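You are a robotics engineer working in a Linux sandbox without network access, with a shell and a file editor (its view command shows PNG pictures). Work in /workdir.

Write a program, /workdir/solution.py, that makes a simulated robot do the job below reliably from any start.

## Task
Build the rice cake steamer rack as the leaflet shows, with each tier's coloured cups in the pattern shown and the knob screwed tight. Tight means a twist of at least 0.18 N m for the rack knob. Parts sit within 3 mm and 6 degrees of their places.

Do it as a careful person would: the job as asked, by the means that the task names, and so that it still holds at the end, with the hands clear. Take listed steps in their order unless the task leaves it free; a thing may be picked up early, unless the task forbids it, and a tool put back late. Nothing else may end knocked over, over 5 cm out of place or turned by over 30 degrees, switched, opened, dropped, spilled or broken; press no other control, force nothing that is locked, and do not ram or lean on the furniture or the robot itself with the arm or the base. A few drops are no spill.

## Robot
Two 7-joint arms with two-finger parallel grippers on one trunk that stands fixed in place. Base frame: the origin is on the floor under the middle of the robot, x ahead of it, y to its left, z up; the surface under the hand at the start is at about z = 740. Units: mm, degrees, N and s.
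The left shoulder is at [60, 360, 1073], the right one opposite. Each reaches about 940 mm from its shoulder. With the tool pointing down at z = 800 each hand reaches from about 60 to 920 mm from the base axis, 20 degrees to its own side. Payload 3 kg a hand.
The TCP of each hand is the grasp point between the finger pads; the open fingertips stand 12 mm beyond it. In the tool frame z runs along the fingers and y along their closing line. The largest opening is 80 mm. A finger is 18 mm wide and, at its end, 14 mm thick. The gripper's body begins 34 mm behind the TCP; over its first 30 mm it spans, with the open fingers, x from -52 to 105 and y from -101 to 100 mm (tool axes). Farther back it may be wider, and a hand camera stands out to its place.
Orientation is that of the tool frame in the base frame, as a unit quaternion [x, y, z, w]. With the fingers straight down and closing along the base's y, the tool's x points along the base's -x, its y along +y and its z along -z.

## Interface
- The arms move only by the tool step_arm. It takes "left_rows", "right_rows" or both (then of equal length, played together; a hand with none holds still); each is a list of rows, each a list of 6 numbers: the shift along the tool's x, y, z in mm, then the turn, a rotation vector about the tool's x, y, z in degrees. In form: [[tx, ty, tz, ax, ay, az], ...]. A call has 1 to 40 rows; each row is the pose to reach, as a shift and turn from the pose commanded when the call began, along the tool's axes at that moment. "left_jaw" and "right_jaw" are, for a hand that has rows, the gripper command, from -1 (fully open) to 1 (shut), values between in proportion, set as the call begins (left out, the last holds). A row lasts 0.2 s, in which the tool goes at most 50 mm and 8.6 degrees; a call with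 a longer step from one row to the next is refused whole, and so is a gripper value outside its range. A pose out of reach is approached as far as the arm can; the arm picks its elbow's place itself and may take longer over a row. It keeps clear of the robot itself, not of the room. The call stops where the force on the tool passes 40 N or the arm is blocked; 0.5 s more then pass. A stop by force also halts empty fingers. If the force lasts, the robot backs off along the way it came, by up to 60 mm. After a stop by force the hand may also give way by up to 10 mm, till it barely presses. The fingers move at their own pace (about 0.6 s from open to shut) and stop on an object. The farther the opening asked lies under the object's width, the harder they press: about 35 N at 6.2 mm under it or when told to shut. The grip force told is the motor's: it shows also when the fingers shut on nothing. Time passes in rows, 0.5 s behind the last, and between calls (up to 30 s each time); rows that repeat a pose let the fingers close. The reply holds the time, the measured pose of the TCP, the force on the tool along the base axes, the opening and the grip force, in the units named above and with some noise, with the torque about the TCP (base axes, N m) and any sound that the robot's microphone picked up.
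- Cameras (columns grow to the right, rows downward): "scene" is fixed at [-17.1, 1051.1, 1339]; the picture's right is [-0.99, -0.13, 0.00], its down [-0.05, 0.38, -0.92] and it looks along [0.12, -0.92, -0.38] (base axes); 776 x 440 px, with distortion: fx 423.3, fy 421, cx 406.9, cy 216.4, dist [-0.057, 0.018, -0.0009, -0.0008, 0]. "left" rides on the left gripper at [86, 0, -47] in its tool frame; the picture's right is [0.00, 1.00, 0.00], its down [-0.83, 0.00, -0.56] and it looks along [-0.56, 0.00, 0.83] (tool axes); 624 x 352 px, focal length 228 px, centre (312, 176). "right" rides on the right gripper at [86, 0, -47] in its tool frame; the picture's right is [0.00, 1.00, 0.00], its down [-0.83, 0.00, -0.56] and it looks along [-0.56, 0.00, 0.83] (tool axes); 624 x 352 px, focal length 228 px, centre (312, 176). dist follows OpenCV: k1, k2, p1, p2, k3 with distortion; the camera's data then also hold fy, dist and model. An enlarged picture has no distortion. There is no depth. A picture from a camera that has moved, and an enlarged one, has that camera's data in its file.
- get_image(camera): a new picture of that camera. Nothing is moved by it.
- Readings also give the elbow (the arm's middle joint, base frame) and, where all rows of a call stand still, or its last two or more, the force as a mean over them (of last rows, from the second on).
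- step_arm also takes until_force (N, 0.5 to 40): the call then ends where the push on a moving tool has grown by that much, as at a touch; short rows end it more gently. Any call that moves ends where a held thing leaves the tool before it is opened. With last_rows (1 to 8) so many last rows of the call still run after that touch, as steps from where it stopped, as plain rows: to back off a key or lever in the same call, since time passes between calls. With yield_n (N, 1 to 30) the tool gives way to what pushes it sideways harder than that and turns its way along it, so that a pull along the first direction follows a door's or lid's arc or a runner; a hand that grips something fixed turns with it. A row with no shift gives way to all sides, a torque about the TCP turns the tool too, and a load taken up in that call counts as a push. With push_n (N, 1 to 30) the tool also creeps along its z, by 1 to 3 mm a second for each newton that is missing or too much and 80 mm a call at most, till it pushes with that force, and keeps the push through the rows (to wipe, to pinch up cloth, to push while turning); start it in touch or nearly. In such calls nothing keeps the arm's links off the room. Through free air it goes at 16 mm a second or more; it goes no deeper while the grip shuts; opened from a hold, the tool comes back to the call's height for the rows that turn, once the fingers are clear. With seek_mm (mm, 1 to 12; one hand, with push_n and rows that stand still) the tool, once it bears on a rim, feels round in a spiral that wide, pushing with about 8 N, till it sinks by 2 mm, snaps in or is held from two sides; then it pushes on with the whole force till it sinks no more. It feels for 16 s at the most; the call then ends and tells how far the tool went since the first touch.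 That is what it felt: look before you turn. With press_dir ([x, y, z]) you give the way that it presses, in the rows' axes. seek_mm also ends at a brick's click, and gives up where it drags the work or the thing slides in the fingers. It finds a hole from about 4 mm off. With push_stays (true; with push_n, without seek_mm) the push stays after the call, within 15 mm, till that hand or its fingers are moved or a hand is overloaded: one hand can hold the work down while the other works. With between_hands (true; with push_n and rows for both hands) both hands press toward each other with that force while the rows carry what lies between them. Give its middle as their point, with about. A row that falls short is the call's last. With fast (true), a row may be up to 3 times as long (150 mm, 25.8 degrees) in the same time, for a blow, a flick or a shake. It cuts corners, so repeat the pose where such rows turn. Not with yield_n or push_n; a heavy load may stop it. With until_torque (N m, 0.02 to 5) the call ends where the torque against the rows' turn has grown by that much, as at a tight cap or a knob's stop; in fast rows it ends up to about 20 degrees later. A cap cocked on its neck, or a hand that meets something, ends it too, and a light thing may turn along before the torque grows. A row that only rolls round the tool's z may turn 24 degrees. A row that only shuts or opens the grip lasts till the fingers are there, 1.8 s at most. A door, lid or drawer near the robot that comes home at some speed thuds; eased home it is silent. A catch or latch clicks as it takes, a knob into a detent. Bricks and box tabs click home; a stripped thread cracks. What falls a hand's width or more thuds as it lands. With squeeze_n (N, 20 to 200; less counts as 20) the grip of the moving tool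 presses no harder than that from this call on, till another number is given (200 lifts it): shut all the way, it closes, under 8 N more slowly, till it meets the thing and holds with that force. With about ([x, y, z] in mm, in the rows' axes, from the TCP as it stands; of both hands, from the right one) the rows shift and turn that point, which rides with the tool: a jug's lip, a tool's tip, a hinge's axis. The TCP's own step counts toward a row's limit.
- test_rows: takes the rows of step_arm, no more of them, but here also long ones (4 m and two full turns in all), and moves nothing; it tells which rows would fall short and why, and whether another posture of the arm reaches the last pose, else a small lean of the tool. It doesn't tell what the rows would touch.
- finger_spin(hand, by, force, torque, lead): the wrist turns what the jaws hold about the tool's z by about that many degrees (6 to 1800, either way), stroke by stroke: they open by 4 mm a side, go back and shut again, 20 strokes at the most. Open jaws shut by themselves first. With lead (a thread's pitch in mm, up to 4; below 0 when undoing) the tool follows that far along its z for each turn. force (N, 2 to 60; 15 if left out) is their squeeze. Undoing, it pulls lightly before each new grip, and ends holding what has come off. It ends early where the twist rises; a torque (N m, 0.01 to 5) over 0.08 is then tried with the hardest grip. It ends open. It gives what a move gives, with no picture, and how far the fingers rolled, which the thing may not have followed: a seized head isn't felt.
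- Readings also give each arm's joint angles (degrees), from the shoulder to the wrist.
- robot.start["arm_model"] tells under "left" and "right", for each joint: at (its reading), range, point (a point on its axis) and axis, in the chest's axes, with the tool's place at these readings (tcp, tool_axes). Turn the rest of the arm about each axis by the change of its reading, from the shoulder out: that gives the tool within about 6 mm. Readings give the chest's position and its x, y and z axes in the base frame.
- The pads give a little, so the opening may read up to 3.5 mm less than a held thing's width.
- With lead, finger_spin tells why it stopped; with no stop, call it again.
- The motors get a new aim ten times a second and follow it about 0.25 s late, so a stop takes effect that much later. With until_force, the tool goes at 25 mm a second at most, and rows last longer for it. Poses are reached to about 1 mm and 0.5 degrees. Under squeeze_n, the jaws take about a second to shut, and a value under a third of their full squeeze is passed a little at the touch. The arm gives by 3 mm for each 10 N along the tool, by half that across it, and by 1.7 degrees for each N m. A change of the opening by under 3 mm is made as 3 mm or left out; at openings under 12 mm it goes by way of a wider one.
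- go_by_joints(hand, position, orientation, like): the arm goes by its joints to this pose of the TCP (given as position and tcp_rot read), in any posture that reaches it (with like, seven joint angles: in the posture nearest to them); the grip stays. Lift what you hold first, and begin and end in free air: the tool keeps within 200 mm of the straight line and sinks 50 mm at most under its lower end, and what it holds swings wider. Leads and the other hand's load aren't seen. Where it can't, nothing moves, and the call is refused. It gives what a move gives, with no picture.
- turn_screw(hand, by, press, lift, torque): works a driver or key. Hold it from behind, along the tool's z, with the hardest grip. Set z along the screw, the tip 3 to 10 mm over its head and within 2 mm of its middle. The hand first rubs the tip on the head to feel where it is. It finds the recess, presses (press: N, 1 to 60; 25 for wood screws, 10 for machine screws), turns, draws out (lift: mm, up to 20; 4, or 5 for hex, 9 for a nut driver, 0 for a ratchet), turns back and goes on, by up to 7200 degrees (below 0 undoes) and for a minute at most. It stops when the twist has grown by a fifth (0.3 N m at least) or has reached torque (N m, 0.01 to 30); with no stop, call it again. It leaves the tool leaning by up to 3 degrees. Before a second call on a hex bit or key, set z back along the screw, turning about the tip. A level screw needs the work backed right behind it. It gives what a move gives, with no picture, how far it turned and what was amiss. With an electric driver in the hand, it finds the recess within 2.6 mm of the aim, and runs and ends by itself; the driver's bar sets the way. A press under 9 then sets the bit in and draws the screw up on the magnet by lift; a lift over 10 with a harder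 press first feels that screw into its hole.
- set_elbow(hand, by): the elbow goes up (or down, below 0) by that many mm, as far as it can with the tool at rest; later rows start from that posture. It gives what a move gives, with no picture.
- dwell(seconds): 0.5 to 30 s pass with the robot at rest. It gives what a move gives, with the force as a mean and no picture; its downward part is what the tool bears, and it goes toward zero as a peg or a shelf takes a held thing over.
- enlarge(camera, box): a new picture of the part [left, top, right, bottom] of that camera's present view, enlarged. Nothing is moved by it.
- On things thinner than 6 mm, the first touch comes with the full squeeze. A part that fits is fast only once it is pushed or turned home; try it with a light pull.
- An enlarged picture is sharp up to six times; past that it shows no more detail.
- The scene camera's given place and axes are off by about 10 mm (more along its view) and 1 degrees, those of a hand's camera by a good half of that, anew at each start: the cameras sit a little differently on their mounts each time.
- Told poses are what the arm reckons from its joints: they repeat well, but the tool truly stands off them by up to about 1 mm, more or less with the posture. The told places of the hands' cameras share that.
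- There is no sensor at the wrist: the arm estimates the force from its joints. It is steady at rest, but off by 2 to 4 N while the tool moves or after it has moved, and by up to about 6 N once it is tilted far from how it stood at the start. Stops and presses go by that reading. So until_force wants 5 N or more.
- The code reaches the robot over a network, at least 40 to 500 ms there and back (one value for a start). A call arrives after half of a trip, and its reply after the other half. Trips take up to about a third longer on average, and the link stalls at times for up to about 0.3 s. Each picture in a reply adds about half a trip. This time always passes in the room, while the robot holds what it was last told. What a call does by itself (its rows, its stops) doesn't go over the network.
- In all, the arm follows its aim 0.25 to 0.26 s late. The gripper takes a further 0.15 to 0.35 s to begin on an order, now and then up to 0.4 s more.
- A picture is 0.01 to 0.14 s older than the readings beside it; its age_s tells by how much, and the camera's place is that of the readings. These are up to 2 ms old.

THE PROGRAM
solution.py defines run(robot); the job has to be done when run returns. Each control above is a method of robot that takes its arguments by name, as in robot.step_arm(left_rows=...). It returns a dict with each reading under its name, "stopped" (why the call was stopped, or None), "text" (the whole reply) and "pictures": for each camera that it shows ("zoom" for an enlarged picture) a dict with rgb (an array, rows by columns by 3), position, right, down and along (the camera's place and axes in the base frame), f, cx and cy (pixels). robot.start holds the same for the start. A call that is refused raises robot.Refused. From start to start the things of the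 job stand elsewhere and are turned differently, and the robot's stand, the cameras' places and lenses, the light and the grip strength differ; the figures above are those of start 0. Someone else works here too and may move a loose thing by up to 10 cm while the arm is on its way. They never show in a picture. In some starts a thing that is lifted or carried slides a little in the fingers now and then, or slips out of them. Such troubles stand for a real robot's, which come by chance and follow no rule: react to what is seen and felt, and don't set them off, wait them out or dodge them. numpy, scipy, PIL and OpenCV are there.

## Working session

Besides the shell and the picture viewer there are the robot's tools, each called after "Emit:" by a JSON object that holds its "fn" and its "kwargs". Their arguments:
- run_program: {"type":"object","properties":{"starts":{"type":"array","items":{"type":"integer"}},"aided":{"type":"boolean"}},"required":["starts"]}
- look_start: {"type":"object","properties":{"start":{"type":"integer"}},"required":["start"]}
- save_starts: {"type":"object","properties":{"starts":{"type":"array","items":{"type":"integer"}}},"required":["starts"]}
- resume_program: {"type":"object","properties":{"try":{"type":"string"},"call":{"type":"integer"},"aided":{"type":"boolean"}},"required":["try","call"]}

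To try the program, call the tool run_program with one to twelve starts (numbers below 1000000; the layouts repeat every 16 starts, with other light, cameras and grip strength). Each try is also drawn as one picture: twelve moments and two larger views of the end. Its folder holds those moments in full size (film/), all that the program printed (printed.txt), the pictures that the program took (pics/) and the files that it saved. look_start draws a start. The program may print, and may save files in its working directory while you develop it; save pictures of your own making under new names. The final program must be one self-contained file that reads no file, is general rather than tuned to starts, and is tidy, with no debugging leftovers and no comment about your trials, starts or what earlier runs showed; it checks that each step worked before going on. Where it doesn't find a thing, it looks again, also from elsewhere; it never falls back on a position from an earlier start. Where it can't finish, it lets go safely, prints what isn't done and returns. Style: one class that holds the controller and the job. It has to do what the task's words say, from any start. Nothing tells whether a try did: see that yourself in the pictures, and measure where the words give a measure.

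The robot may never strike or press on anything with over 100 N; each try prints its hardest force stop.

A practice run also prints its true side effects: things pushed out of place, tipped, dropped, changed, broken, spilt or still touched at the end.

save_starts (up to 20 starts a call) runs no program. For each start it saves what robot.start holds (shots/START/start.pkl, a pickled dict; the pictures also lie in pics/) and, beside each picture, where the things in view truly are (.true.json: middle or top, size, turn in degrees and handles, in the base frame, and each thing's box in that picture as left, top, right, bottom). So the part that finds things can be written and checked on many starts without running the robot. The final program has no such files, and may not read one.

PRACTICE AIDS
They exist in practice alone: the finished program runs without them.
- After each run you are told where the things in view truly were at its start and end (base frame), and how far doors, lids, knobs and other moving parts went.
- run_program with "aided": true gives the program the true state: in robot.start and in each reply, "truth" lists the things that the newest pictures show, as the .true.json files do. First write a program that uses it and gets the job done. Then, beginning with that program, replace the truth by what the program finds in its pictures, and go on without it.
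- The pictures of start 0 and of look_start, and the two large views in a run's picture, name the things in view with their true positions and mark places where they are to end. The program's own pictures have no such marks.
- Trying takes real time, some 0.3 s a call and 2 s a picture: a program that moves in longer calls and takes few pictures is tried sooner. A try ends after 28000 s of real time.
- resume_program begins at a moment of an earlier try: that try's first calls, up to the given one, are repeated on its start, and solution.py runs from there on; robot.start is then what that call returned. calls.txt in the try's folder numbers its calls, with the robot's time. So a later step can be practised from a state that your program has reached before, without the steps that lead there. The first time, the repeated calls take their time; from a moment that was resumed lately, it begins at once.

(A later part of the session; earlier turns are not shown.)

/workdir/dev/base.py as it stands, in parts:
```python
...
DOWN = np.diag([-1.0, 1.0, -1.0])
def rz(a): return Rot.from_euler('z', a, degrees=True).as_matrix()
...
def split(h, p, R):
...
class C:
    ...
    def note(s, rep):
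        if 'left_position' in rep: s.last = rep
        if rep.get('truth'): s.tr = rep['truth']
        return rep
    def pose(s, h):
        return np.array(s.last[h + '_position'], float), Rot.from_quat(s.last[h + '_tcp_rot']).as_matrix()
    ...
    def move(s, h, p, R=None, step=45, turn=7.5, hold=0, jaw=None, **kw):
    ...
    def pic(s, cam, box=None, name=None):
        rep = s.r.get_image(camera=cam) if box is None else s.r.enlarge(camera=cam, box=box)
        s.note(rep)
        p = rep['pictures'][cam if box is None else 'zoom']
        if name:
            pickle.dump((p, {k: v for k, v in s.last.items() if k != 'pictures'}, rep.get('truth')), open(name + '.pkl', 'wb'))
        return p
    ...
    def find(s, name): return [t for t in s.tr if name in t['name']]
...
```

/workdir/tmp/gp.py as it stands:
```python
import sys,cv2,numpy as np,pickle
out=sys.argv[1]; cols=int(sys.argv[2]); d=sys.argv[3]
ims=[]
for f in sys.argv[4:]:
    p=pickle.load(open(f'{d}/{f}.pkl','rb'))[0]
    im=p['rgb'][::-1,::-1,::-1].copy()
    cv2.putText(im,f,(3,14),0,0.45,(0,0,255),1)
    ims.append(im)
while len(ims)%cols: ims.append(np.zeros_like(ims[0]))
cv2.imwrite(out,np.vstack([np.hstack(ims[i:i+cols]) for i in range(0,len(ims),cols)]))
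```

```bash
cd /workdir; R=$(ls -d runs/* | tail -1); sed "s/'size': [^]]*\], //g; s/'name': //g; s/'centre': //g; s/\.0\b//g; s/ None $//" $R/printed.txt | cut -c1-420 | sed -n '3,14p;36,400p' | cut -c1-400 | head -c 9000
```

```text
move left [520. 206. 914.] -> [520.5, 205.6, 914.3] [1.2, -0.8, 1] 64 [ -5   2  24 145  -8  26  25]
move left [520. 206. 804.] -> [519.9, 205.7, 803.3] [0.8, 1.3, 0.9] 64 [  3  20  11 143 -31  10  43]
move left [520. 206. 804.] -> [521, 206.5, 804.2] [-2.5, -0.6, 1.7] 64 [  3  20  11 142 -31  11  43]
move left [520. 206. 804.] -> [520.2, 205.9, 804.4] [0.2, -0.4, -0.7] 64 [  3  20  11 142 -31  11  43]
move left [520. 206. 804.] -> [520.1, 205.9, 804.4] [0.3, -0.6, -0.7] 64 [  3  20  11 142 -31  11  43]
move left [520. 206. 774.] -> [519.2, 205.6, 773.4] [-1.3, 0.8, -1] 64 [  8  26   6 141 -35   7  47]
move left [520. 206. 774.] -> [519.7, 206.6, 773.6] [-1.6, -1.6, 1.5] 46.6 [  9  26   4 141 -36   6  48]
8.4
move left [520. 206. 914.] -> [520.7, 205.7, 913.5] [-0.6, 1.4, 0.6] 44.4 [ -6   2  25 145  -8  26  25]
[{'green cake cup', [520, 206, 903], 'yaw': -80, 'tilt': 1, 'foot_top_z': [888, 917]}]
move left [577.9  93.  916. ] -> [579, 92.9, 917.1] [-1.3, 0.4, -0.5] 44.4 [-13  21  39 123 -10  37 -57]
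move left [577.9  93.  816. ] -> [577.1, 93.4, 815.8] [-1.3, 0.3, -0.6] 44.4 [ -6  33  30 122 -19  27 -52]
move left [524.1  -4.  916. ] -> [523.5, -3.5, 915.7] [-0.3, 0, 1.8] 54.4 [  2  22  38 119 -32  44  92]
[524.14129276  -3.96243679 781.        ] [{'green cake cup', [577, 93, 770], 'yaw': -168, 'tilt': 0, 'foot_top_z': [756, 784]}, {'green cake cup', [524, -4, 770], 'yaw': -151, 'tilt': 0, 'foot_top_z': [756, 784]}] {'steamer rack base', [579, 29, 800], 'yaw': -89, 'tilt': 0, 'foot_top_z': [740, 860]}
move left [608. 211. 914.] -> [607.8, 209, 914.3] [-0.9, 0, 0.1] 64.4 [-28  19  44 128 -28  33  35]
move left [608. 211. 804.] -> [607.8, 212.3, 804] [-0.7, -1.1, 0.9] 64.4 [-17  32  29 125 -43  23  46]
move left [608. 211. 804.] -> [608.4, 211.4, 804.1] [-2.1, -1, 0.3] 64.4 [-16  33  29 125 -43  24  47]
move left [608. 211. 804.] -> [607.3, 210.9, 803.8] [-1.1, -1.6, 1.2] 64.4 [-16  32  28 125 -44  23  47]
move left [608. 211. 804.] -> [608.7, 210.9, 804.2] [0.1, -0.6, 0] 64.4 [-18  33  30 125 -44  24  48]
move left [608. 211. 774.] -> [607.8, 211.5, 773.5] [-2, 0.7, -1.2] 64.4 [-15  37  26 123 -48  21  50]
move left [608. 211. 774.] -> [608.7, 210.6, 774.9] [-1, -0.2, -1.3] 46.6 [-14  37  26 123 -48  21  50]
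7.9
move left [608. 211. 914.] -> [607.2, 210.4, 913.1] [-0.2, -1.1, 0.3] 44.4 [-27  18  42 128 -26  33  34]
[{'pink cake cup', [606, 210, 901], 'yaw': -151, 'tilt': 0, 'foot_top_z': [887, 915]}]
move left [523.  60. 916.] -> [523.3, 60, 916.1] [-0.3, 2.1, -0.4] 44.4 [-21  19  53 131 -29  33  24]
move left [523.  60. 816.] -> [523.1, 60.2, 815.9] [-2.7, 0.2, 1.7] 44.4 [ -8  32  37 128 -47  24  38]
move left [523.  60. 778.] -> [523.2, 60.4, 782.2] [-0.3, -1.2, 1] 44 [ -4  36  31 127 -52  21  41] stopped in row 2 (left hand): the force on the tool changed by as much as was asked; the commanded pose now lies on the row's line, as far along as the tool got ["stopped in row 2 (left hand): the force on the tool changed by as much as was asked; the commanded pose now lies on the row's line, as fa
move left [523.2  60.4 782.2] -> [523.3, 60.3, 782.2] [-0.3, -1.3, 1.1] 54 [ -4  36  31 127 -52  21  41]
move left [523.  60. 916.] -> [523, 59.3, 916.2] [-1.7, 0.7, 0.1] 54 [-20  18  52 131 -28  32  23]
[523.02433874  60.0278157  781.        ] [{'green cake cup', [577, 93, 770], 'yaw': -168, 'tilt': 0, 'foot_top_z': [756, 784]}, {'green cake cup', [524, -4, 770], 'yaw': -151, 'tilt': 0, 'foot_top_z': [756, 784]}, {'pink cake cup', [522, 61, 770], 'yaw': -178, 'tilt': 0, 'foot_top_z': [756, 784]}] {'steamer rack base', [579, 29, 800], 'yaw': -89, 'tilt': 0, 'foot_top_z': [740, 860]}
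move left [ 400  560 1060] -> [399.2, 558.4, 1063.8] [-0.9, -0.3, 0.9] 54 [-51 -28  19 147  10  61 -39]
move right [ 450 -200 1000] -> [449.9, -199.8, 1000] [0.1, 0.1, -0.4] 79.9 [ 20 -16   2 148   1  49  22]
move right [ 446. -112.  950.] -> [446.1, -111.4, 950.8] [-0.3, 0.5, -0.3] 52.2 [ 26  -5   7 144   1  41  12]
move right [ 446. -112.  816.] -> [445.3, -112.8, 815.7] [-0.1, 1.2, -0.3] 52.2 [ 26  15   6 145  -4  20  16]
move right [ 446. -112.  816.] -> [446.2, -112.1, 815.4] [-0.6, 1.1, -0.4] 52.2 [ 26  15   6 145  -4  20  16]
move right [ 446. -112.  816.] -> [446, -112.1, 816.5] [0.2, 1.1, -0.7] 52.2 [ 27  15   5 145  -5  20  17]
move right [ 446. -112.  816.] -> [446.3, -112.1, 815.5] [-0.3, 1.5, -0.4] 52.2 [ 26  15   6 145  -4  20  16]
move right [ 446. -112.  786.] -> [445.6, -111.6, 786.8] [-0.1, 0.4, 1.5] 52.2 [ 27  20   5 144  -6  16  17]
move right [ 446. -112.  786.] -> [446, -112.6, 785.9] [-0.5, 1.2, 1.2] 52.2 [ 27  20   5 144  -6  16  17]
move right [ 446. -112.  786.] -> [446.4, -111.2, 785.9] [-0.2, 0.4, 1] 52.2 [ 28  21   4 143  -6  17  18]
move right [ 446. -112.  786.] -> [445.6, -111.8, 786] [0.4, 0.6, 0.4] 52.2 [ 27  20   5 144  -6  16  17]
move right [ 446. -112.  786.] -> [446.1, -112.8, 785.9] [-0.3, 0.9, 0.6] 52.2 [ 27  20   5 144  -6  16  17]
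move right [ 446. -112.  786.] -> [446, -111.7, 785.7] [0.1, 0.8, 0.3] 21.1 [ 28  20   4 144  -6  16  18]
35.7
move right [ 446. -112.  950.] -> [445.9, -112.8, 950.2] [-0.2, 1, -0.5] 21.1 [ 25  -5   8 144   1  40  12]
{'spacer tube', [446, -113, 930], 'yaw': 85, 'tilt': 0, 'foot_top_z': [904, 956]}
move right [579.  29. 950.] -> [578.8, 29.5, 950.6] [-0.7, 0.8, -0.6] 21.1 [ 29  25   9 103  -5  52  19]
move right [579.  29. 911.] -> [578.6, 29, 910.8] [0.5, 0.3, 0.1] 21.1 [ 29  28   9 104  -5  48  20]
move right [579.  29. 911.] -> [578.6, 29, 910.5] [0.2, 0.5, 0.3] 21.1 [ 29  28   9 104  -5  49  20]
move right [579.  29. 911.] -> [578.9, 29, 911.5] [0.1, 0.8, -0.2] 21.1 [ 29  28   9 104  -5  48  20]
move right [579.  29. 911.] -> [579.1, 29.3, 911.1] [-0.8, 0.5, 0] 21.1 [ 29  28   9 104  -5  48  20]
{'spacer tube', [580, 30, 891], 'yaw': 86, 'tilt': 0, 'foot_top_z': [865, 917]} {'steamer rack base', [579, 29, 800], 'yaw': -89, 'tilt': 0, 'foot_top_z': [740, 860]}
move right [579.  29. 896.] -> [579.5, 29.1, 895.8] [-0.7, 1.3, 1.3] 21.1 [ 29  30   8 104  -6  46  20]
move right [579.5  29.1 830. ] -> [578.8, 28.6, 830] [0.2, 1.4, 0.7] 21.1 [ 30  36   7 104  -7  40  22]
{'spacer tube', [579, 29, 810], 'yaw': 86, 'tilt': 0, 'foot_top_z': [784, 836]} {'steamer rack base', [579, 29, 800], 'yaw': -89, 'tilt': 0, 'foot_top_z': [740, 860]}
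move right [578.8  28.6 830. ] -> [578.8, 28.5, 830] [0.1, 0.9, 0.6] 48.1 [ 30  36   8 105  -7  40  21]
move right [579.  29. 950.] -> [578.9, 28.5, 950.1] [-0.1, 1.6, 0.3] 48.1 [ 28  25   9 103  -5  52  20]
{'spacer tube', [579, 29, 782], 'yaw': 87, 'tilt': 0, 'foot_top_z': [756, 808]} {'steamer rack base', [579, 29, 800], 'yaw': -89, 'tilt': 0, 'foot_top_z': [740, 860]}
move right [ 450 -200 1000] -> [450.3, -198.7, 999.8] [0.2, 2.3, 0.2] 48.1 [ 19 -16   3 148   1  49  22]
move right [ 616. -330.  950.] -> [615.2, -331.9, 950.4] [-0.7, 2, -0.8] 52.2 [ 10  10  -7 124   2  46 -18]
move right [ 616. -330.  808.] -> [615.9, -328.6, 807.8] [1.8, 1.4, -0.4] 52.2 [ 11  27  -7 125   7  28 -22]
move right [ 616. -330.  808.] -> [616, -330.6, 807.9] [1.6, 2.2, -0.6] 52.2 [ 11  27  -7 125   8  27 -22]
move right [ 616. -330.  808.] -> [616.4, -330.3, 808.1] [1.3, 2.3, -0.4] 52.2 [ 11  27  -7 125   7  28 -22]
move right [ 616. -330.  808.] -> [616.3, -330.1, 808] [0.9, 1.8, -0.1] 52.2 [ 11  27  -7 125   7  28 -22]
move right [ 616. -330.  778.] -> [615.4, -329.5, 778.5] [0.2, 1.9, 0] 52.2 [ 10  31  -6 124   8  25 -23]
move right [ 616. -330.  778.] -> [616.8, -330.2, 778.2] [-0.4, 1.9, 0] 52.2 [ 10  32  -6 124   8  25 -23]
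move right [ 616. -330.  778.] -> [615.3, -329.8, 777.3] [0.3, 1.5, -0.7] 52.2 [ 10  32  -6 124   8  24 -22]
move right [ 616. -330.  778.] -> [616.7, -330.1, 778.3] [-0.5, 1.8, -0.9] 52.2 [ 10  32  -6 124   8  25 -22]
move right [ 616. -330.  778.] -> [615.5, -329.6, 778.3] [0.1, 1.4, -1.2] 52.2 [ 10  31  -6 124   8  25 -23]
move right [ 616. -330.  778.] -> [615.7, -330.4, 777.9] [0.2, 1.1, 1.7] 23.7 [ 10  32  -6 124   8  25 -22]
34.8
move right [ 616. -330.  950.] -> [616, -329.5, 949.3] [-0.7, 1.1, -3.8] 23.7 [ 12  11  -9 124   2  45 -18]
{'steamer rack tier', [616, -329, 939], 'yaw': 8, 'tilt': 0, 'foot_top_z': [919, 958]}
move right [579.  29. 950.] -> [580.3, 28.9, 950.2] [0.7, 0.7, -2.4] 23.7 [ 33  24   4 103  -2  52  -4]
move right [579.  29. 895.] -> [578.8, 28.8, 895.7] [0.7, 2.1, -3] 23.7 [ 33  29   4 105  -3  46  -4]
move right [579.  29. 895.] -> [578.6, 28.9, 894.5] [0.3, 2.1, -2.4] 23.7 [ 33  29   4 105  -3  46  -5]
move right [579.  29. 895.] -> [579.7, 29.6, 894.7] [0.3, 1.7, -2.8] 23.7 [ 33  30   4 104  -3  46  -4]
move right [579.  29. 895.] -> [578.7, 29, 895.8] [0.2, 1.8, -3.9] 23.7 [ 33  29   4 105  -3  46  -4]
{'steamer rack tier', [579, 29, 885], 'yaw': 30, 'tilt': 0, 'foot_top_z': [865, 904]} {'steamer rack base', [579, 29, 800], 'yaw': -89, 'tilt': 0, 'foot_top_z': [740, 860]}
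move right [579.  29. 880.] -> [578.7, 28.6, 879.7] [0.4, 0.4, -2.2] 23.7 [ 33  31   4 105  -3  45  -4]
move right [578.7  28.6 836. ] -> [579.3, 28.8, 837.
```

```bash
cd /workdir; R=$(ls -d runs/* | tail -1); sed "s/'size': [^]]*\], //g; s/'name': //g; s/'centre': //g; s/\.0\b//g; s/ None $//; s/\[\"stopped.*//; s/; the commanded.*//" $R/printed.txt | tail -32 | head -27 | cut -c1-260; sed -n '15,20p' $R/printed.txt | cut -c1-200; python3 tmp/gp.py tmp/a.png 3 $R held3 hov4 after4 heldspacer hovzspacer afterspacer heldwtier hovtier aftertier heldknob hovzknob spin0
```

```text
move right [578.7  28.6 836. ] -> [579.3, 28.8, 837.9] [1.2, 0.6, 3.8] 23.7 [ 33  35   4 104  -4  41  -4]
{'steamer rack tier', [580, 29, 827], 'yaw': 30, 'tilt': 0, 'foot_top_z': [808, 846]} {'steamer rack base', [579, 29, 800], 'yaw': -89, 'tilt': 0, 'foot_top_z': [740, 860]}
move right [579.3  28.8 837.9] -> [579.1, 28.7, 835.9] [0.7, 0.6, 1.3] 47.7 [ 33  35   4 104  -4  40  -4]
move right [579.  29. 950.] -> [578.3, 28.7, 949.6] [-0.3, 1.5, -1.2] 47.7 [ 32  24   5 104  -3  52  -5]
{'steamer rack tier', [579, 29, 827], 'yaw': 31, 'tilt': 0, 'foot_top_z': [808, 846]} {'steamer rack base', [579, 29, 800], 'yaw': -89, 'tilt': 0, 'foot_top_z': [740, 860]}
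move right [ 450 -200 1000] -> [449.3, -199.3, 1000.3] [0.4, 2.9, -0.2] 47.7 [ 24 -16  -2 148  -1  48  23]
move right [ 566. -116.  950.] -> [565.9, -115.8, 949.7] [-0.2, 0.6, 0.4] 51.8 [ 26  11   0 123   0  46   6]
move right [ 566. -116.  796.] -> [566.2, -116.3, 795.7] [0.5, 0.2, 0.9] 51.8 [ 27  29  -1 124   2  27   5]
move right [ 566. -116.  796.] -> [565.3, -115.2, 795.9] [0.8, 0.4, 1] 51.8 [ 27  29  -1 124   1  27   5]
move right [ 566. -116.  796.] -> [566.2, -116.1, 795.6] [0.7, 1.8, 0.8] 51.8 [ 27  29  -1 124   1  27   4]
move right [ 566. -116.  796.] -> [566.1, -116.2, 796.6] [0.5, 1.5, 0.8] 51.8 [ 27  29  -1 124   1  28   5]
move right [ 566. -116.  766.] -> [566.7, -116.3, 781] [-1.4, -0.3, 1.2] 51.8 [ 26  32  -1 123   2  26   4] stopped in row 1 (right hand): the force on the tool changed by as much as was asked
move right [ 566. -116.  766.] -> [567.7, -116.2, 772.7] [-1.2, -3.5, 14.5] 51.8 [ 25  33   1 123   3  23   2]
move right [ 566. -116.  766.] -> [568, -116.1, 772.5] [-4, -5.8, 25.4] 51.8 [ 25  33   1 123   3  23   2]
move right [ 566. -116.  766.] -> [567.9, -114.8, 772.6] [0.8, 0.8, -1.1] 51.8 [ 24  33   2 123   4  23   2] stopped in row 2 (right hand): the force on the tool passed its limit at 42 N (the readings are from after the stop)
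move right [ 566. -116.  766.] -> [568, -116.9, 773.3] [-0.3, -2.1, 13.9] 51.8 [ 25  32   0 123   2  23   3] None ['stops so far: 1, the hardest at 42 N']
move right [ 566. -116.  766.] -> [568.3, -116.6, 772.6] [-2, -5.5, 25.9] 34 [ 25  33   1 123   3  23   3] None ['stops so far: 1, the hardest at 42 N']
35.2
move right [ 566. -116.  950.] -> [563, -103.2, 934.8] [1.3, 1.3, -0.2] 34 [ 32  14  -4 121  -3  47  10] None ['stops so far: 1, the hardest at 42 N']
{'rack knob', [560, -105, 918], 'yaw': 55, 'tilt': 6, 'foot_top_z': [900, 935]}
move right [580.  31. 950.] -> [581.2, 31.2, 950.2] [-0.1, 0.8, 0.1] 34 [ 36  25   1 102   0  53  17] None ['stops so far: 1, the hardest at 42 N']
move right [580.  31. 891.] -> [579.6, 30.3, 892.6] [1, 1.5, 1.8] 33.7 [ 36  30   1 104  -1  46  18] None ['stops so far: 1, the hardest at 42 N']
move right [580.  31. 891.] -> [580.4, 31.7, 892.3] [-0.4, -0.8, 6.4] 33.7 [ 36  30   1 104  -1  47  18] None ['stops so far: 1, the hardest at 42 N']
move right [580.  31. 891.] -> [580.2, 31.3, 892.2] [0.8, 1.5, 7] 33.7 [ 36  30   1 104  -1  46  17] None ['stops so far: 1, the hardest at 42 N']
move right [580.  31. 891.] -> [580.2, 31.5, 892.2] [0.3, 1.6, 9.1] 33.7 [ 36  30   1 104   0  46  17] None ['stops so far: 1, the hardest at 42 N']
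{'rack knob', [578, 30, 875], 'yaw': 55, 'tilt': 1, 'foot_top_z': [859, 890]} {'steamer rack base', [580, 31, 800], 'yaw': -89, 'tilt': 0, 'foot_top_z': [740, 860]}
move right [580.  31. 876.] -> [580.2, 31.4, 892.4] [0.6, 1.5, -0.9] 33.7 [ 36  30   1 104   0  46  17] stopped in row 1 (right hand): the force on the tool changed by as much as was asked
move left [577.9  93.  816. ] -> [577.6, 93.1, 815.9] [-2.0, 0.5, -0.1] 44.4 [ -6  33  30 122 -19  27 -52] None 
move left [577.9  93.  816. ] -> [578.5, 92.9, 816.3] [0.7, -1.3, 0.3] 44.4 [ -6  33  31 122 -19  27 -53] None 
move left [577.9  93.  816. ] -> [577.3, 92.7, 816.0] [-0.2, -0.1, -0.2] 44.4 [ -6  33  30 122 -19  27 -52] None 
move left [577.9  93.  778. ] -> [577.8, 92.8, 781.4] [-0.2, 0.5, 1.8] 44.4 [ -3  38  27 121 -22  24 -50] stopped in row 2 (left hand): the force on the tool changed by as much as was asked; the comma
move left [577.8  92.8 781.4] -> [577.9, 92.8, 781.3] [-0.3, 0.8, 1.8] 54.4 [ -3  38  27 121 -22  24 -50] None 
move left [577.9  93.  916. ] -> [578.4, 93.3, 915.9] [0.5, -0.9, 0.5] 54.4 [-13  21  40 123 -10  38 -57] None 
```

View /workdir/tmp/a.png

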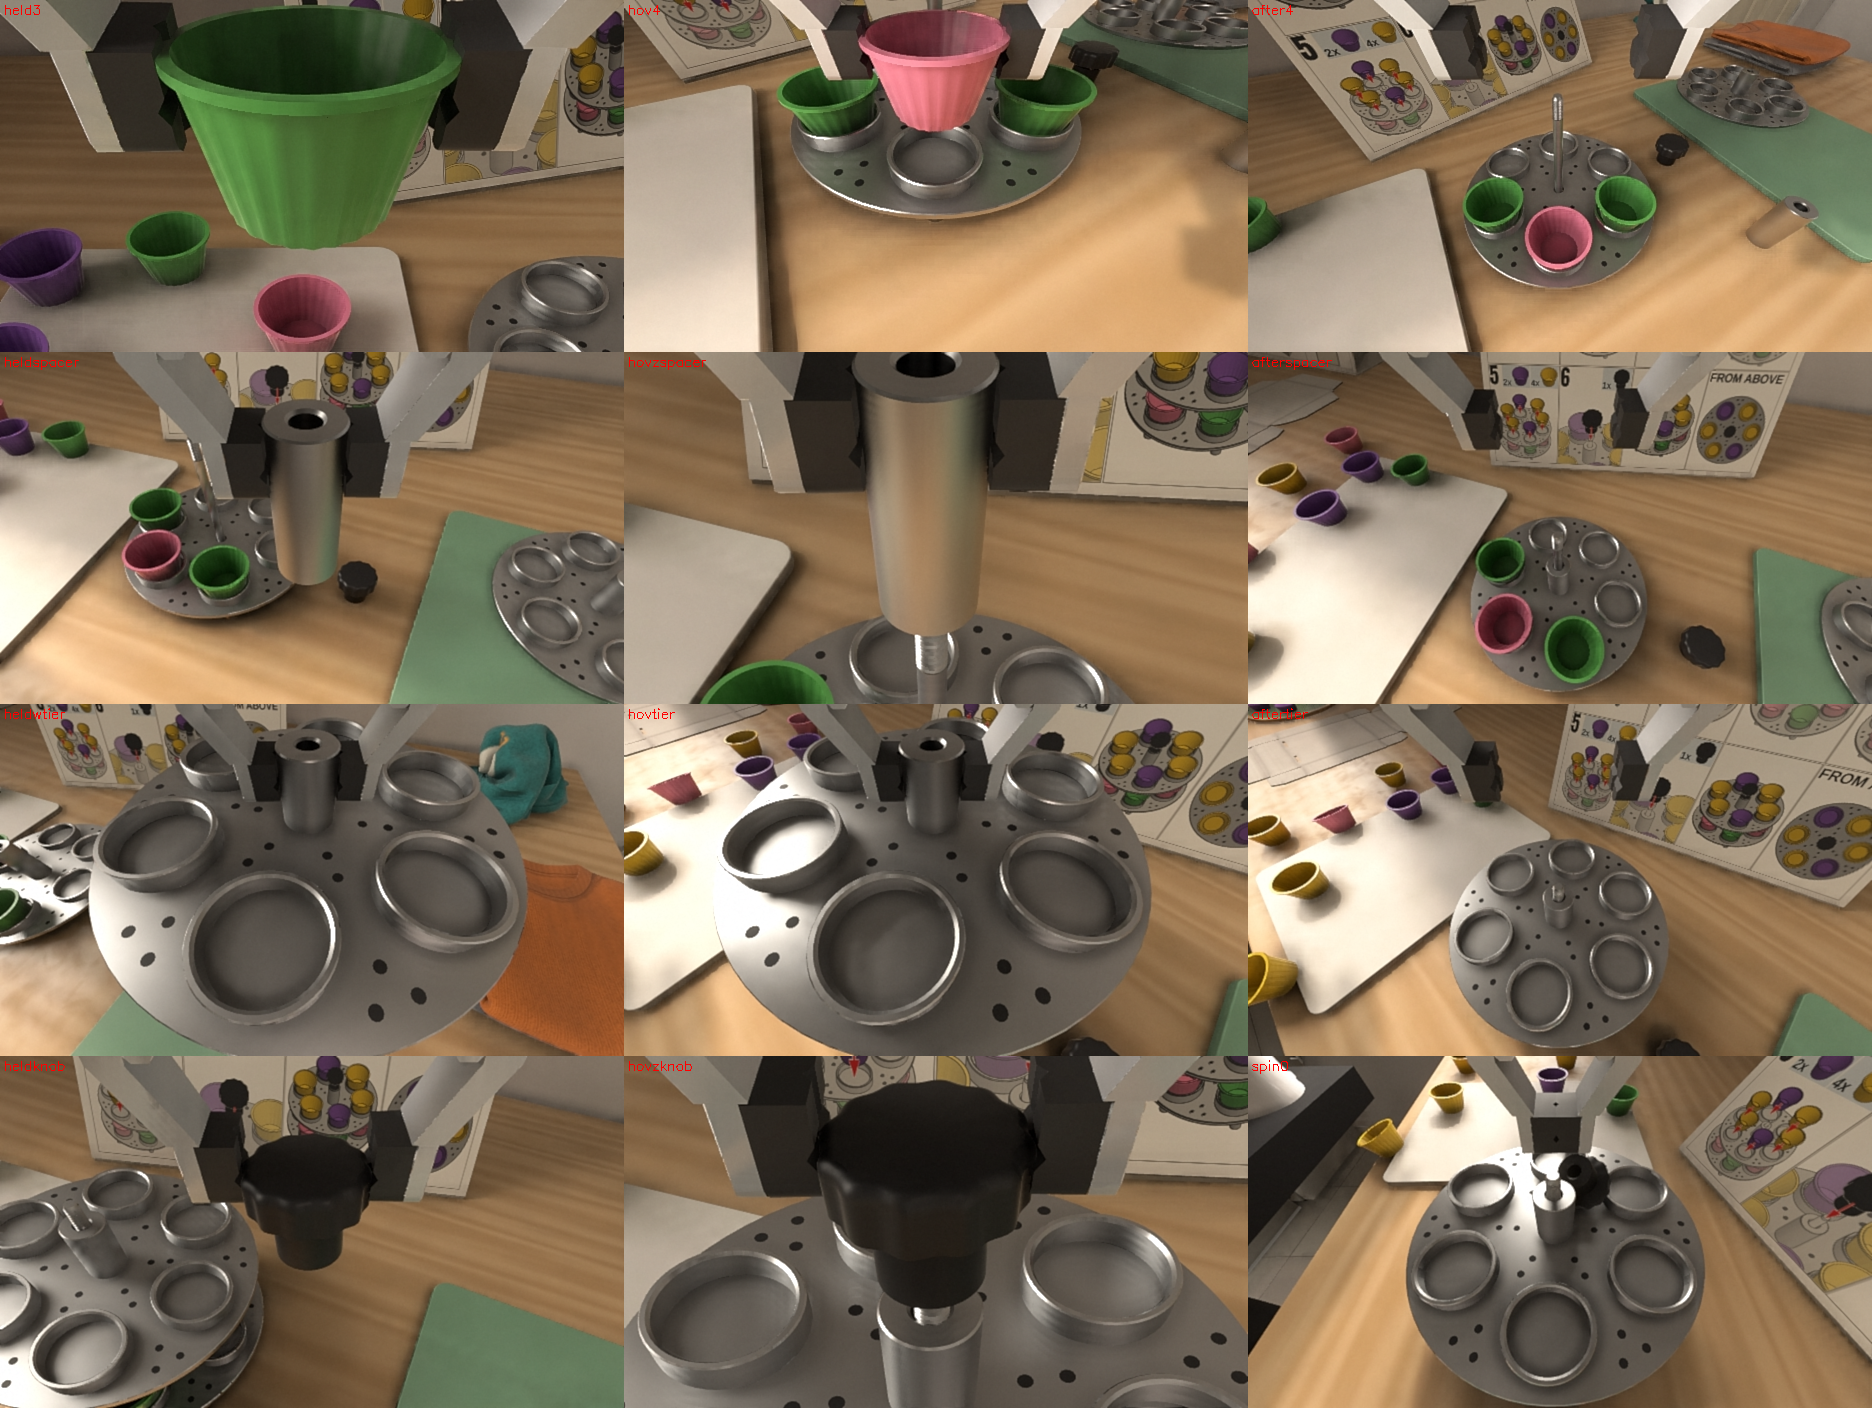

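```bash
cd /workdir; sed -n '120,134p' runs/006_start5/calls.txt | tr '\n' ';'; cat > dev/e6.py <<'E'
def run(robot):
    c = C(robot); h = 'right'
    def show(r): print('   ', [l for l in r['text'].split('\n') if not l.startswith(('left_', 'chest', 'left joints', 'head', 'right_el', 'right_tcp'))])
    def get(n):
        t = c.find(n)[0]; return t['centre'], t['yaw'], t['tilt']
    def fine(p, R):
        c.move(h, p, R, hold=2)
        for i in range(2):
            q = c.pose(h)[0]
            if np.linalg.norm(q - p) < 0.3: break
            c.move(h, q + 0.5 * (p - q), R, hold=1)
    c.move(h, [450, -200, 1000], DOWN); c.pic(h)
    G = np.array(get('knob')[0]) + [0, 0, 11]; R = rz(60) @ DOWN
    c.move(h, [G[0], G[1], 950], R, jaw=-0.3); fine(G + [0, 0, 90], R); r = c.move(h, G, R, until_force=8, hold=1)
    if r['stopped']: return
    c.move(h, G, R, jaw=1, squeeze_n=200, hold=3)
    c.move(h, [G[0], G[1], 950], R); c.pic(h)
    print(get('knob')); B = get('base')[0]
    P = np.array([B[0], B[1], 860 + 26 + 5]); R = rz(-20) @ DOWN
    c.move(h, [P[0], P[1], 950], R); fine(P, R); c.pic(h); print(get('knob'), get('base'))
    r = c.move(h, P - [0, 0, 15], R, until_force=5, hold=2); c.pic(h); print(get('knob'), get('base'))
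    for i in range(5):
        r = c.note(robot.finger_spin(hand=h, by=1800, force=20, torque=0.25, lead=1.25)); show(r)
        c.pic(h, name=f'spin{i}'); print(get('knob'), get('base'), get('tier'))
        if r['stopped']: break
    c.move(h, [P[0], P[1], 980], R, jaw=-1)
E
cat dev/base.py dev/e6.py > solution.py
```

```text
120 138.3 s step_arm;121 139.5 s step_arm;122 139.6 s get_image;123 141.5 s step_arm;124 141.6 s get_image;125 143.1 s step_arm;126 144.7 s step_arm;127 145.8 s step_arm;128 146.8 s step_arm;129 147.8 s step_arm;130 149.5 s step_arm;131 150.5 s step_arm;132 151.6 s step_arm;133 152.6 s step_arm;134 153.6 s step_arm;
```

Emit:
{"fn": "resume_program", "kwargs": {"try": "006_start5", "call": 124, "aided": true}}

```text
start 5: the program ran to its end; ended at 503 s after 28 calls; force stops 0; side effects: none; picture: runs/007_start5/film.png
truly, at the start (base frame, mm): steamer rack base middle [579.0, 29.0, 800.0], turned -89.0 degrees; pink cake cup middle [484.0, 409.0, 758.0], turned -89.0 degrees; green cake cup middle [520.0, 206.0, 762.0], turned -80.0 degrees; pink cake cup middle [702.0, 466.0, 754.0], turned -131.0 degrees; green cake cup middle [488.0, 285.0, 762.0], turned 170.0 degrees; pink cake cup middle [608.0, 211.0, 762.0], turned -151.0 degrees; green cake cup middle [672.0, 293.0, 762.0], turned 69.0 degrees; yellow cake cup middle [353.0, 211.0, 758.0], turned 13.0 degrees; yellow cake cup middle [403.0, 465.0, 754.0], turned 129.0 degrees; purple cake cup middle [653.0, 366.0, 762.0], turned 179.0 degrees; yellow cake cup middle [598.0, 475.0, 754.0], turned -108.0 degrees; yellow cake cup middle [416.0, 308.0, 762.0], turned 11.0 degrees; purple cake cup middle [572.0, 355.0, 762.0], turned -90.0 degrees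; spacer tube middle [446.0, -112.0, 766.0], turned 85.0 degrees; steamer rack tier middle [616.0, -330.0, 767.0], turned 8.0 degrees; rack knob middle [566.0, -116.0, 755.0], turned 55.0 degrees
truly, at the end (base frame, mm): steamer rack base middle [575.0, 22.0, 800.0], turned 35.0 degrees; pink cake cup middle [484.0, 409.0, 758.0], turned -89.0 degrees; green cake cup middle [521.0, -16.0, 770.0], turned -40.0 degrees; pink cake cup middle [702.0, 466.0, 754.0], turned -131.0 degrees; green cake cup middle [634.0, -6.0, 770.0], turned -24.0 degrees; pink cake cup middle [581.0, -43.0, 770.0], turned -56.0 degrees; green cake cup middle [672.0, 293.0, 762.0], turned 69.0 degrees; yellow cake cup middle [353.0, 211.0, 758.0], turned 13.0 degrees; yellow cake cup middle [403.0, 465.0, 754.0], turned 129.0 degrees; purple cake cup middle [653.0, 366.0, 762.0], turned 179.0 degrees; yellow cake cup middle [598.0, 475.0, 754.0], turned -108.0 degrees; yellow cake cup middle [416.0, 308.0, 762.0], turned 11.0 degrees; purple cake cup middle [572.0, 355.0, 762.0], turned -90.0 degrees; steamer rack tier middle [575.0, 22.0, 827.0], turned 154.0 degrees; rack knob middle [575.0, 22.0, 861.0], turned 77.0 degrees; white cake box right front ear middle [461.0, 649.0, 741.0], turned to -0.0 degrees (shut 90.0, open 0.0)
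truly, parts that move: white cake box right front ear turns from 90 (shut) to 0 (open) degrees: -0 at the start, -0 to -0 on the way, -0 at the end
n row 2 (right hand): the force on the tool changed by as much as was asked; the commanded pose now lies on the row's line, as far along as the tool got"]
([579.0, 29.0, 868.0], -25.0, 0) ([579.0, 29.0, 800.0], -89.0, 0)
    ['time_s: 231.6', 'right_position: [579.4, 27.8, 874.9]', 'right_ft_force: [0.5, 1.6, -0.9]', 'right_mean force: [0.42, 1.68, -0.8]', 'right_moment: [-0.07, 0.09, 0.07]', 'right_finger_gap: 52.5', 'right_gripper_force: 0.1', 'right_joint angles: [53.7, 32.6, -18.5, 104.6, 13.8, 44.9, 118.8]', 'fingers rolled: 970.0', 'strokes: 6']
([579.0, 28.0, 865.0], 85.0, 0) ([579.0, 28.0, 800.0], -90.0, 0) ([579.0, 28.0, 827.0], 29.0, 0)
    ['time_s: 298.4', 'right_position: [580.1, 26.2, 871.9]', 'right_ft_force: [0.7, 1.2, -1.0]', 'right_mean force: [0.55, 1.26, -0.98]', 'right_moment: [-0.01, 0.04, 0.01]', 'right_finger_gap: 53.3', 'right_gripper_force: 0.0', 'right_joint angles: [54.2, 33.0, -19.1, 104.8, 14.2, 44.5, 118.8]', 'fingers rolled: 900.0', 'strokes: 6']
([580.0, 26.0, 862.0], -96.0, 0) ([580.0, 26.0, 800.0], -91.0, 0) ([580.0, 26.0, 827.0], 28.0, 0)
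    ['time_s: 362.9', 'right_position: [579.4, 25.4, 870.8]', 'right_ft_force: [0.1, 1.6, -0.7]', 'right_mean force: [-0.15, 1.63, -1.1]', 'right_moment: [-0.23, -0.01, 0.1]', 'right_finger_gap: 53.3', 'right_gripper_force: 0.2', 'right_joint angles: [29.2, 31.7, 8.2, 105.0, -7.9, 43.9, 11.1]', 'fingers rolled: 599.0', 'strokes: 6']
([579.0, 25.0, 861.0], 40.0, 0) ([579.0, 25.0, 800.0], -2.0, 0) ([580.0, 25.0, 827.0], 117.0, 0)
    ['time_s: 435.9', 'right_position: [578.4, 23.9, 870.2]', 'right_ft_force: [0.8, 0.6, -0.8]', 'right_mean force: [1.06, 0.62, -0.77]', 'right_moment: [-0.07, 0.1, 0.02]', 'right_finger_gap: 52.2', 'right_gripper_force: 0.1', 'right_joint angles: [51.3, 32.3, -15.9, 105.4, 11.2, 43.9, 118.9]', 'fingers rolled: 841.0', 'strokes: 8']
([578.0, 26.0, 861.0], -63.0, 0) ([578.0, 26.0, 800.0], -102.0, 0) ([578.0, 26.0, 827.0], 17.0, 0)
    ['time_s: 501.0', 'right_position: [576.5, 23.4, 868.9]', 'right_ft_force: [0.1, 0.8, -0.6]', 'right_mean force: [-0.13, 1.62, -1.42]', 'right_moment: [-0.01, 0.0, 0.04]', 'right_finger_gap: 53.3', 'right_gripper_force: 0.1', 'right_joint angles: [29.0, 31.5, 8.4, 105.5, -7.7, 44.0, 9.3]', 'fingers rolled: 599.0', 'strokes: 6']
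([575.0, 22.0, 861.0], 77.0, 0) ([575.0, 22.0, 800.0], 35.0, 0) ([575.0, 22.0, 827.0], 154.0, 0)
move right [579.  29. 980.] -> [578.3, 29.0, 980.0] [0.3, 1.3, -0.6] 79.9 [ 36  22   1 102   0  55  58] None
```

```bash
cd /workdir; R=$(ls -d runs/* | tail -1); echo $R; sed "s/\.0\b//g; s/ None $//; s/\[\"stopped.*//; s/; the commanded.*//" $R/printed.txt | cut -c1-560 | head -c 6000
```

```text
runs/007_start5
move right [ 450 -200 1000] -> [450.2, -199.9, 999.4] [-0.7, 1.5, 0.6] 47.7 [ 24 -16  -2 147  -1  49  23]
move right [ 566. -116.  950.] -> [565.5, -115.5, 950.9] [-0.2, 0.1, -0.2] 51.8 [ 26  11  -1 123   1  46 -35]
move right [ 566. -116.  856.] -> [567.1, -116, 855.5] [-0.1, 2.2, 0.5] 51.8 [ 26  22  -1 125   0  34 -34]
move right [ 566.6 -116.   855.8] -> [567.1, -116, 855.7] [-0.1, 2.2, 0.6] 51.8 [ 26  22  -1 125   0  34 -34]
move right [ 566.6 -116.   855.8] -> [565.8, -115.6, 857.1] [0.3, 1.8, -0.2] 51.8 [ 26  22   0 125   1  34 -35]
move right [ 566. -116.  766.] -> [566, -116.2, 765.6] [1.7, 1.5, 1.6] 51.8 [ 27  34  -1 123   2  24 -36]
move right [ 566. -116.  766.] -> [565.9, -116.2, 765.9] [1, 1.3, 0.1] 34 [ 27  34  -1 123   2  24 -36]
move right [ 566. -116.  950.] -> [567.1, -114.7, 948.9] [-0.1, 1.9, 0.6] 34 [ 27  12  -1 123   0  46 -35]
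([567, -114, 939], 55, 0)
move right [579.  29. 950.] -> [579.6, 29.3, 949.5] [0.3, -0.3, -1.6] 34 [ 44  25  -9 103   4  52  54]
move right [579.  29. 891.] -> [578.3, 27.8, 891.6] [0.3, 0.6, 0.2] 34 [ 44  30  -8 105   5  46  54]
move right [578.6  28.4 891.3] -> [578.7, 28.5, 892.1] [0.3, 0.3, 0.2] 34 [ 44  30  -8 105   5  46  54]
move right [578.8  28.8 891.6] -> [578.8, 28.4, 891.1] [0.3, 0.4, 0.6] 34 [ 44  30  -8 105   5  46  54]
([579, 28, 880], -25, 0) ([579, 29, 800], -89, 0)
move right [579.  29. 876.] -> [578.7, 29.6, 879.2] [1.1, 0.5, 1.7] 34 [ 44  31  -8 105   6  45  53] stopped in row 2 (right hand): the force on the tool changed by as much as was asked
([579, 29, 868], -25, 0) ([579, 29, 800], -89, 0)
    ['time_s: 231.6', 'right_position: [579.4, 27.8, 874.9]', 'right_ft_force: [0.5, 1.6, -0.9]', 'right_mean force: [0.42, 1.68, -0.8]', 'right_moment: [-0.07, 0.09, 0.07]', 'right_finger_gap: 52.5', 'right_gripper_force: 0.1', 'right_joint angles: [53.7, 32.6, -18.5, 104.6, 13.8, 44.9, 118.8]', 'fingers rolled: 970', 'strokes: 6']
([579, 28, 865], 85, 0) ([579, 28, 800], -90, 0) ([579, 28, 827], 29, 0)
    ['time_s: 298.4', 'right_position: [580.1, 26.2, 871.9]', 'right_ft_force: [0.7, 1.2, -1]', 'right_mean force: [0.55, 1.26, -0.98]', 'right_moment: [-0.01, 0.04, 0.01]', 'right_finger_gap: 53.3', 'right_gripper_force: 0', 'right_joint angles: [54.2, 33, -19.1, 104.8, 14.2, 44.5, 118.8]', 'fingers rolled: 900', 'strokes: 6']
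([580, 26, 862], -96, 0) ([580, 26, 800], -91, 0) ([580, 26, 827], 28, 0)
    ['time_s: 362.9', 'right_position: [579.4, 25.4, 870.8]', 'right_ft_force: [0.1, 1.6, -0.7]', 'right_mean force: [-0.15, 1.63, -1.1]', 'right_moment: [-0.23, -0.01, 0.1]', 'right_finger_gap: 53.3', 'right_gripper_force: 0.2', 'right_joint angles: [29.2, 31.7, 8.2, 105, -7.9, 43.9, 11.1]', 'fingers rolled: 599', 'strokes: 6']
([579, 25, 861], 40, 0) ([579, 25, 800], -2, 0) ([580, 25, 827], 117, 0)
    ['time_s: 435.9', 'right_position: [578.4, 23.9, 870.2]', 'right_ft_force: [0.8, 0.6, -0.8]', 'right_mean force: [1.06, 0.62, -0.77]', 'right_moment: [-0.07, 0.1, 0.02]', 'right_finger_gap: 52.2', 'right_gripper_force: 0.1', 'right_joint angles: [51.3, 32.3, -15.9, 105.4, 11.2, 43.9, 118.9]', 'fingers rolled: 841', 'strokes: 8']
([578, 26, 861], -63, 0) ([578, 26, 800], -102, 0) ([578, 26, 827], 17, 0)
    ['time_s: 501', 'right_position: [576.5, 23.4, 868.9]', 'right_ft_force: [0.1, 0.8, -0.6]', 'right_mean force: [-0.13, 1.62, -1.42]', 'right_moment: [-0.01, 0, 0.04]', 'right_finger_gap: 53.3', 'right_gripper_force: 0.1', 'right_joint angles: [29, 31.5, 8.4, 105.5, -7.7, 44, 9.3]', 'fingers rolled: 599', 'strokes: 6']
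([575, 22, 861], 77, 0) ([575, 22, 800], 35, 0) ([575, 22, 827], 154, 0)
move right [579.  29. 980.] -> [578.3, 29, 980] [0.3, 1.3, -0.6] 79.9 [ 36  22   1 102   0  55  58]
```

```bash
cd /workdir; ls dev runs; cat > dev/e7.py <<'E'
def run(robot):
    c = C(robot); h = 'right'; c.quiet = True
    def get(n):
        t = c.find(n)[0]; return t['centre'], t['yaw']
    def st(tag, **kw):
        r = c.note(robot.step_arm(**kw))
        print(tag, r['time_s'], r['right_position'], 'yaw %.1f' % split(h, *c.pose(h))[6], 'F', r['right_ft_force'], 'M', r['right_moment'], r['right_finger_gap'], r['right_gripper_force'], np.round(r['right_joint angles']).astype(int)[[0, 2, 6]], (r['stopped'] or '')[:70])
        return r
    def roll(a, per=22.5): 
        n = int(np.ceil(abs(a) / per)); return [[0, 0, 0, 0, 0, a * (i + 1) / n] for i in range(n)]
    def state():
        c.pic(h); print('     knob', get('knob'), 'base', get('base'), 'tier', get('tier')[1])
    Z = [[0] * 6]
    c.move(h, [450, -200, 1000], DOWN); c.pic(h)
    G = np.array(get('knob')[0]) + [0, 0, 11]; R = rz(60) @ DOWN
    c.move(h, [G[0], G[1], 950], R, jaw=-0.3); c.move(h, G + [0, 0, 90], R); r = c.move(h, G, R, until_force=8, hold=1)
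    if r['stopped']: return
    c.move(h, G, R, jaw=1, squeeze_n=200, hold=3)
    c.move(h, [G[0], G[1], 950], R); c.pic(h)
    B = get('base')[0]
    P = np.array([B[0], B[1], 860 + 26 + 5]); R = rz(205) @ DOWN
    c.move(h, [P[0], P[1], 950], R); c.move(h, P, R, hold=2); c.move(h, (P + c.pose(h)[0]) / 2, R, hold=1)
    r = c.move(h, P - [0, 0, 15], R, until_force=5, hold=2); state()
    for i in range(11):
        st('press', right_rows=Z * 3, push_n=20)
        r = st('turn', right_rows=roll(260), push_n=20, until_torque=0.3)
        if i in (0, 5, 6, 7) or r['stopped']: state()
        if r['stopped']: break
        c.move(h, c.pose(h)[0] + [0, 0, 1], None, jaw=-0.2)
        st('back', right_rows=roll(-260))
        st('shut', right_rows=Z, right_jaw=1)
    st('rest', right_rows=Z * 4)
    for push in (10, 20, 30):
        st('slip%d' % push, right_rows=roll(12, 3) + roll(12, 3)[-1:] * 2, push_n=push); state()
    st('undo', right_rows=roll(-3, 1), push_n=30); st('undo', right_rows=roll(-3, 1), push_n=30); st('undo', right_rows=roll(-3, 1), push_n=30); st('undo', right_rows=roll(-10, 3), push_n=30); state()
    st('undo', right_rows=roll(-30, 5), push_n=30); state()
    for i in range(8): st('redo', right_rows=roll(8, 2), push_n=30)
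    state()
E
cat dev/base.py dev/e7.py > solution.py
```

```text
dev:
base.py
e1.py
e2.py
e3.py
e4.py
e5.py
e6.py
geo.py

runs:
002_start0
003_start0
004_start0
005_start17
005_start18
005_start22
005_start23
005_start25
005_start28
005_start29
005_start30
006_start5
007_start5
```

Emit:
{"fn": "resume_program", "kwargs": {"try": "006_start5", "call": 124, "aided": true}}

```text
start 5: the program ran to its end; ended at 217 s after 50 calls; force stops 3, the hardest at 40 N; side effects: rack tier is still touched; rack knob is still touched; picture: runs/008_start5/film.png
truly, at the start (base frame, mm): steamer rack base middle [579.0, 29.0, 800.0], turned -89.0 degrees; pink cake cup middle [484.0, 409.0, 758.0], turned -89.0 degrees; green cake cup middle [520.0, 206.0, 762.0], turned -80.0 degrees; pink cake cup middle [702.0, 466.0, 754.0], turned -131.0 degrees; green cake cup middle [488.0, 285.0, 762.0], turned 170.0 degrees; pink cake cup middle [608.0, 211.0, 762.0], turned -151.0 degrees; green cake cup middle [672.0, 293.0, 762.0], turned 69.0 degrees; yellow cake cup middle [353.0, 211.0, 758.0], turned 13.0 degrees; yellow cake cup middle [403.0, 465.0, 754.0], turned 129.0 degrees; purple cake cup middle [653.0, 366.0, 762.0], turned 179.0 degrees; yellow cake cup middle [598.0, 475.0, 754.0], turned -108.0 degrees; yellow cake cup middle [416.0, 308.0, 762.0], turned 11.0 degrees; purple cake cup middle [572.0, 355.0, 762.0], turned -90.0 degrees; spacer tube middle [446.0, -112.0, 766.0], turned 85.0 degrees; steamer rack tier middle [616.0, -330.0, 767.0], turned 8.0 degrees; rack knob middle [566.0, -116.0, 755.0], turned 55.0 degrees
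truly, at the end (base frame, mm): steamer rack base middle [585.0, 34.0, 800.0], turned -87.0 degrees; pink cake cup middle [484.0, 409.0, 758.0], turned -89.0 degrees; green cake cup middle [580.0, 98.0, 770.0], turned -166.0 degrees; pink cake cup middle [702.0, 466.0, 754.0], turned -131.0 degrees; pink cake cup middle [527.0, 63.0, 770.0], turned -176.0 degrees; green cake cup middle [672.0, 293.0, 762.0], turned 69.0 degrees; yellow cake cup middle [353.0, 211.0, 758.0], turned 13.0 degrees; yellow cake cup middle [403.0, 465.0, 754.0], turned 129.0 degrees; purple cake cup middle [653.0, 366.0, 762.0], turned 179.0 degrees; yellow cake cup middle [598.0, 475.0, 754.0], turned -108.0 degrees; yellow cake cup middle [416.0, 308.0, 762.0], turned 11.0 degrees; purple cake cup middle [572.0, 355.0, 762.0], turned -90.0 degrees; steamer rack tier middle [585.0, 34.0, 827.0], turned 2.0 degrees; rack knob middle [585.0, 34.0, 866.0], turned -126.0 degrees; wide white board middle [531.0, 272.0, 744.0], turned -90.0 degrees; steamer leaflet middle [888.0, 27.0, 873.0], turned -75.0 degrees
07, 0.0] 20.0 35.2 [ 32   5 -44] 
slip10 195.1 [580.5, 30.1, 858.3] yaw 71.2 F [-3.7, -2.7, 11.1] M [-0.16, 0.16, 0.03] 20.0 35.0 [ 34   3 -33] 
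     knob ([580.0, 30.0, 866.0], -86.0) base ([580.0, 30.0, 800.0], -88.0) tier 26.0
slip20 197.1 [580.5, 30.1, 858.3] yaw 59.3 F [-6.0, -3.8, 19.3] M [-0.36, 0.31, 0.2] 20.0 34.9 [ 36   1 -22] 
     knob ([580.0, 30.0, 866.0], -98.0) base ([580.0, 30.0, 800.0], -88.0) tier 15.0
slip30 198.4 [581.2, 30.6, 858.5] yaw 55.9 F [-1.8, -0.1, 2.4] M [-0.27, 0.14, 0.15] 20.0 35.1 [ 37   0 -19] stopped in row 3 (right hand): the force on the tool passed its limit 
     knob ([581.0, 31.0, 866.0], -102.0) base ([581.0, 31.0, 800.0], -88.0) tier 12.0
undo 199.8 [581.4, 30.8, 858.5] yaw 58.6 F [-9.5, -6.8, 28.9] M [-0.33, 0.33, 0.08] 20.0 34.7 [ 36   1 -21] 
undo 201.1 [582.4, 31.6, 858.3] yaw 60.7 F [-2.0, -0.7, 2.5] M [-0.08, 0.08, 0.18] 20.0 35.3 [ 36   1 -23] stopped in row 3 (right hand): the force on the tool passed its limit 
undo 202.3 [582.6, 31.7, 858.3] yaw 63.4 F [-10.8, -6.9, 29.7] M [-0.25, 0.32, 0.08] 20.0 34.8 [ 35   2 -26] 
undo 203.4 [583.6, 32.4, 858.5] yaw 65.4 F [-2.6, -0.3, 1.2] M [-0.05, -0.01, 0.14] 20.0 35.0 [ 34   3 -28] stopped in row 3 (right hand): the force on the tool passed its limit 
     knob ([583.0, 32.0, 866.0], -92.0) base ([583.0, 32.0, 800.0], -88.0) tier 14.0
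undo 205.4 [585.0, 33.9, 858.4] yaw 95.1 F [-6.3, -5.3, 29.8] M [-0.03, 0.28, 0.04] 20.0 34.7 [ 29   9 -55] 
     knob ([585.0, 34.0, 866.0], -62.0) base ([585.0, 34.0, 800.0], -87.0) tier 36.0
redo 207.2 [585.0, 33.9, 858.3] yaw 87.6 F [-5.5, -4.0, 30.0] M [-0.36, 0.43, 0.24] 20.0 34.9 [ 30   7 -48] 
redo 208.6 [585.1, 33.9, 858.3] yaw 79.7 F [-6.0, -4.9, 31.3] M [-0.25, 0.21, 0.33] 20.0 35.3 [ 31   6 -40] 
redo 210.0 [585.1, 34.0, 858.3] yaw 71.7 F [-6.6, -5.6, 30.6] M [-0.17, 0.16, 0.18] 20.0 35.1 [ 33   4 -33] 
redo 211.5 [585.2, 34.0, 858.3] yaw 63.8 F [-6.8, -5.7, 30.6] M [-0.16, 0.18, 0.17] 20.0 35.3 [ 34   3 -26] 
redo 212.9 [585.2, 33.9, 858.3] yaw 55.8 F [-6.4, -4.4, 30.0] M [-0.58, -0.01, 0.2] 20.0 34.5 [ 36   1 -18] 
redo 214.3 [585.3, 33.9, 858.3] yaw 47.9 F [-6.8, -4.5, 29.7] M [-0.62, -0.02, 0.18] 20.0 35.1 [ 37   0 -11] 
redo 215.7 [585.3, 34.0, 858.3] yaw 40.0 F [-7.3, -5.4, 29.3] M [-0.43, -0.05, 0.14] 20.0 34.8 [38 -2 -4] 
redo 217.2 [585.4, 34.0, 858.3] yaw 31.9 F [-8.7, -6.0, 31.2] M [-0.46, -0.04, 0.18] 20.0 35.3 [40 -3  3] 
     knob ([585.0, 34.0, 866.0], -126.0) base ([585.0, 34.0, 800.0], -87.0) tier 2.0
```

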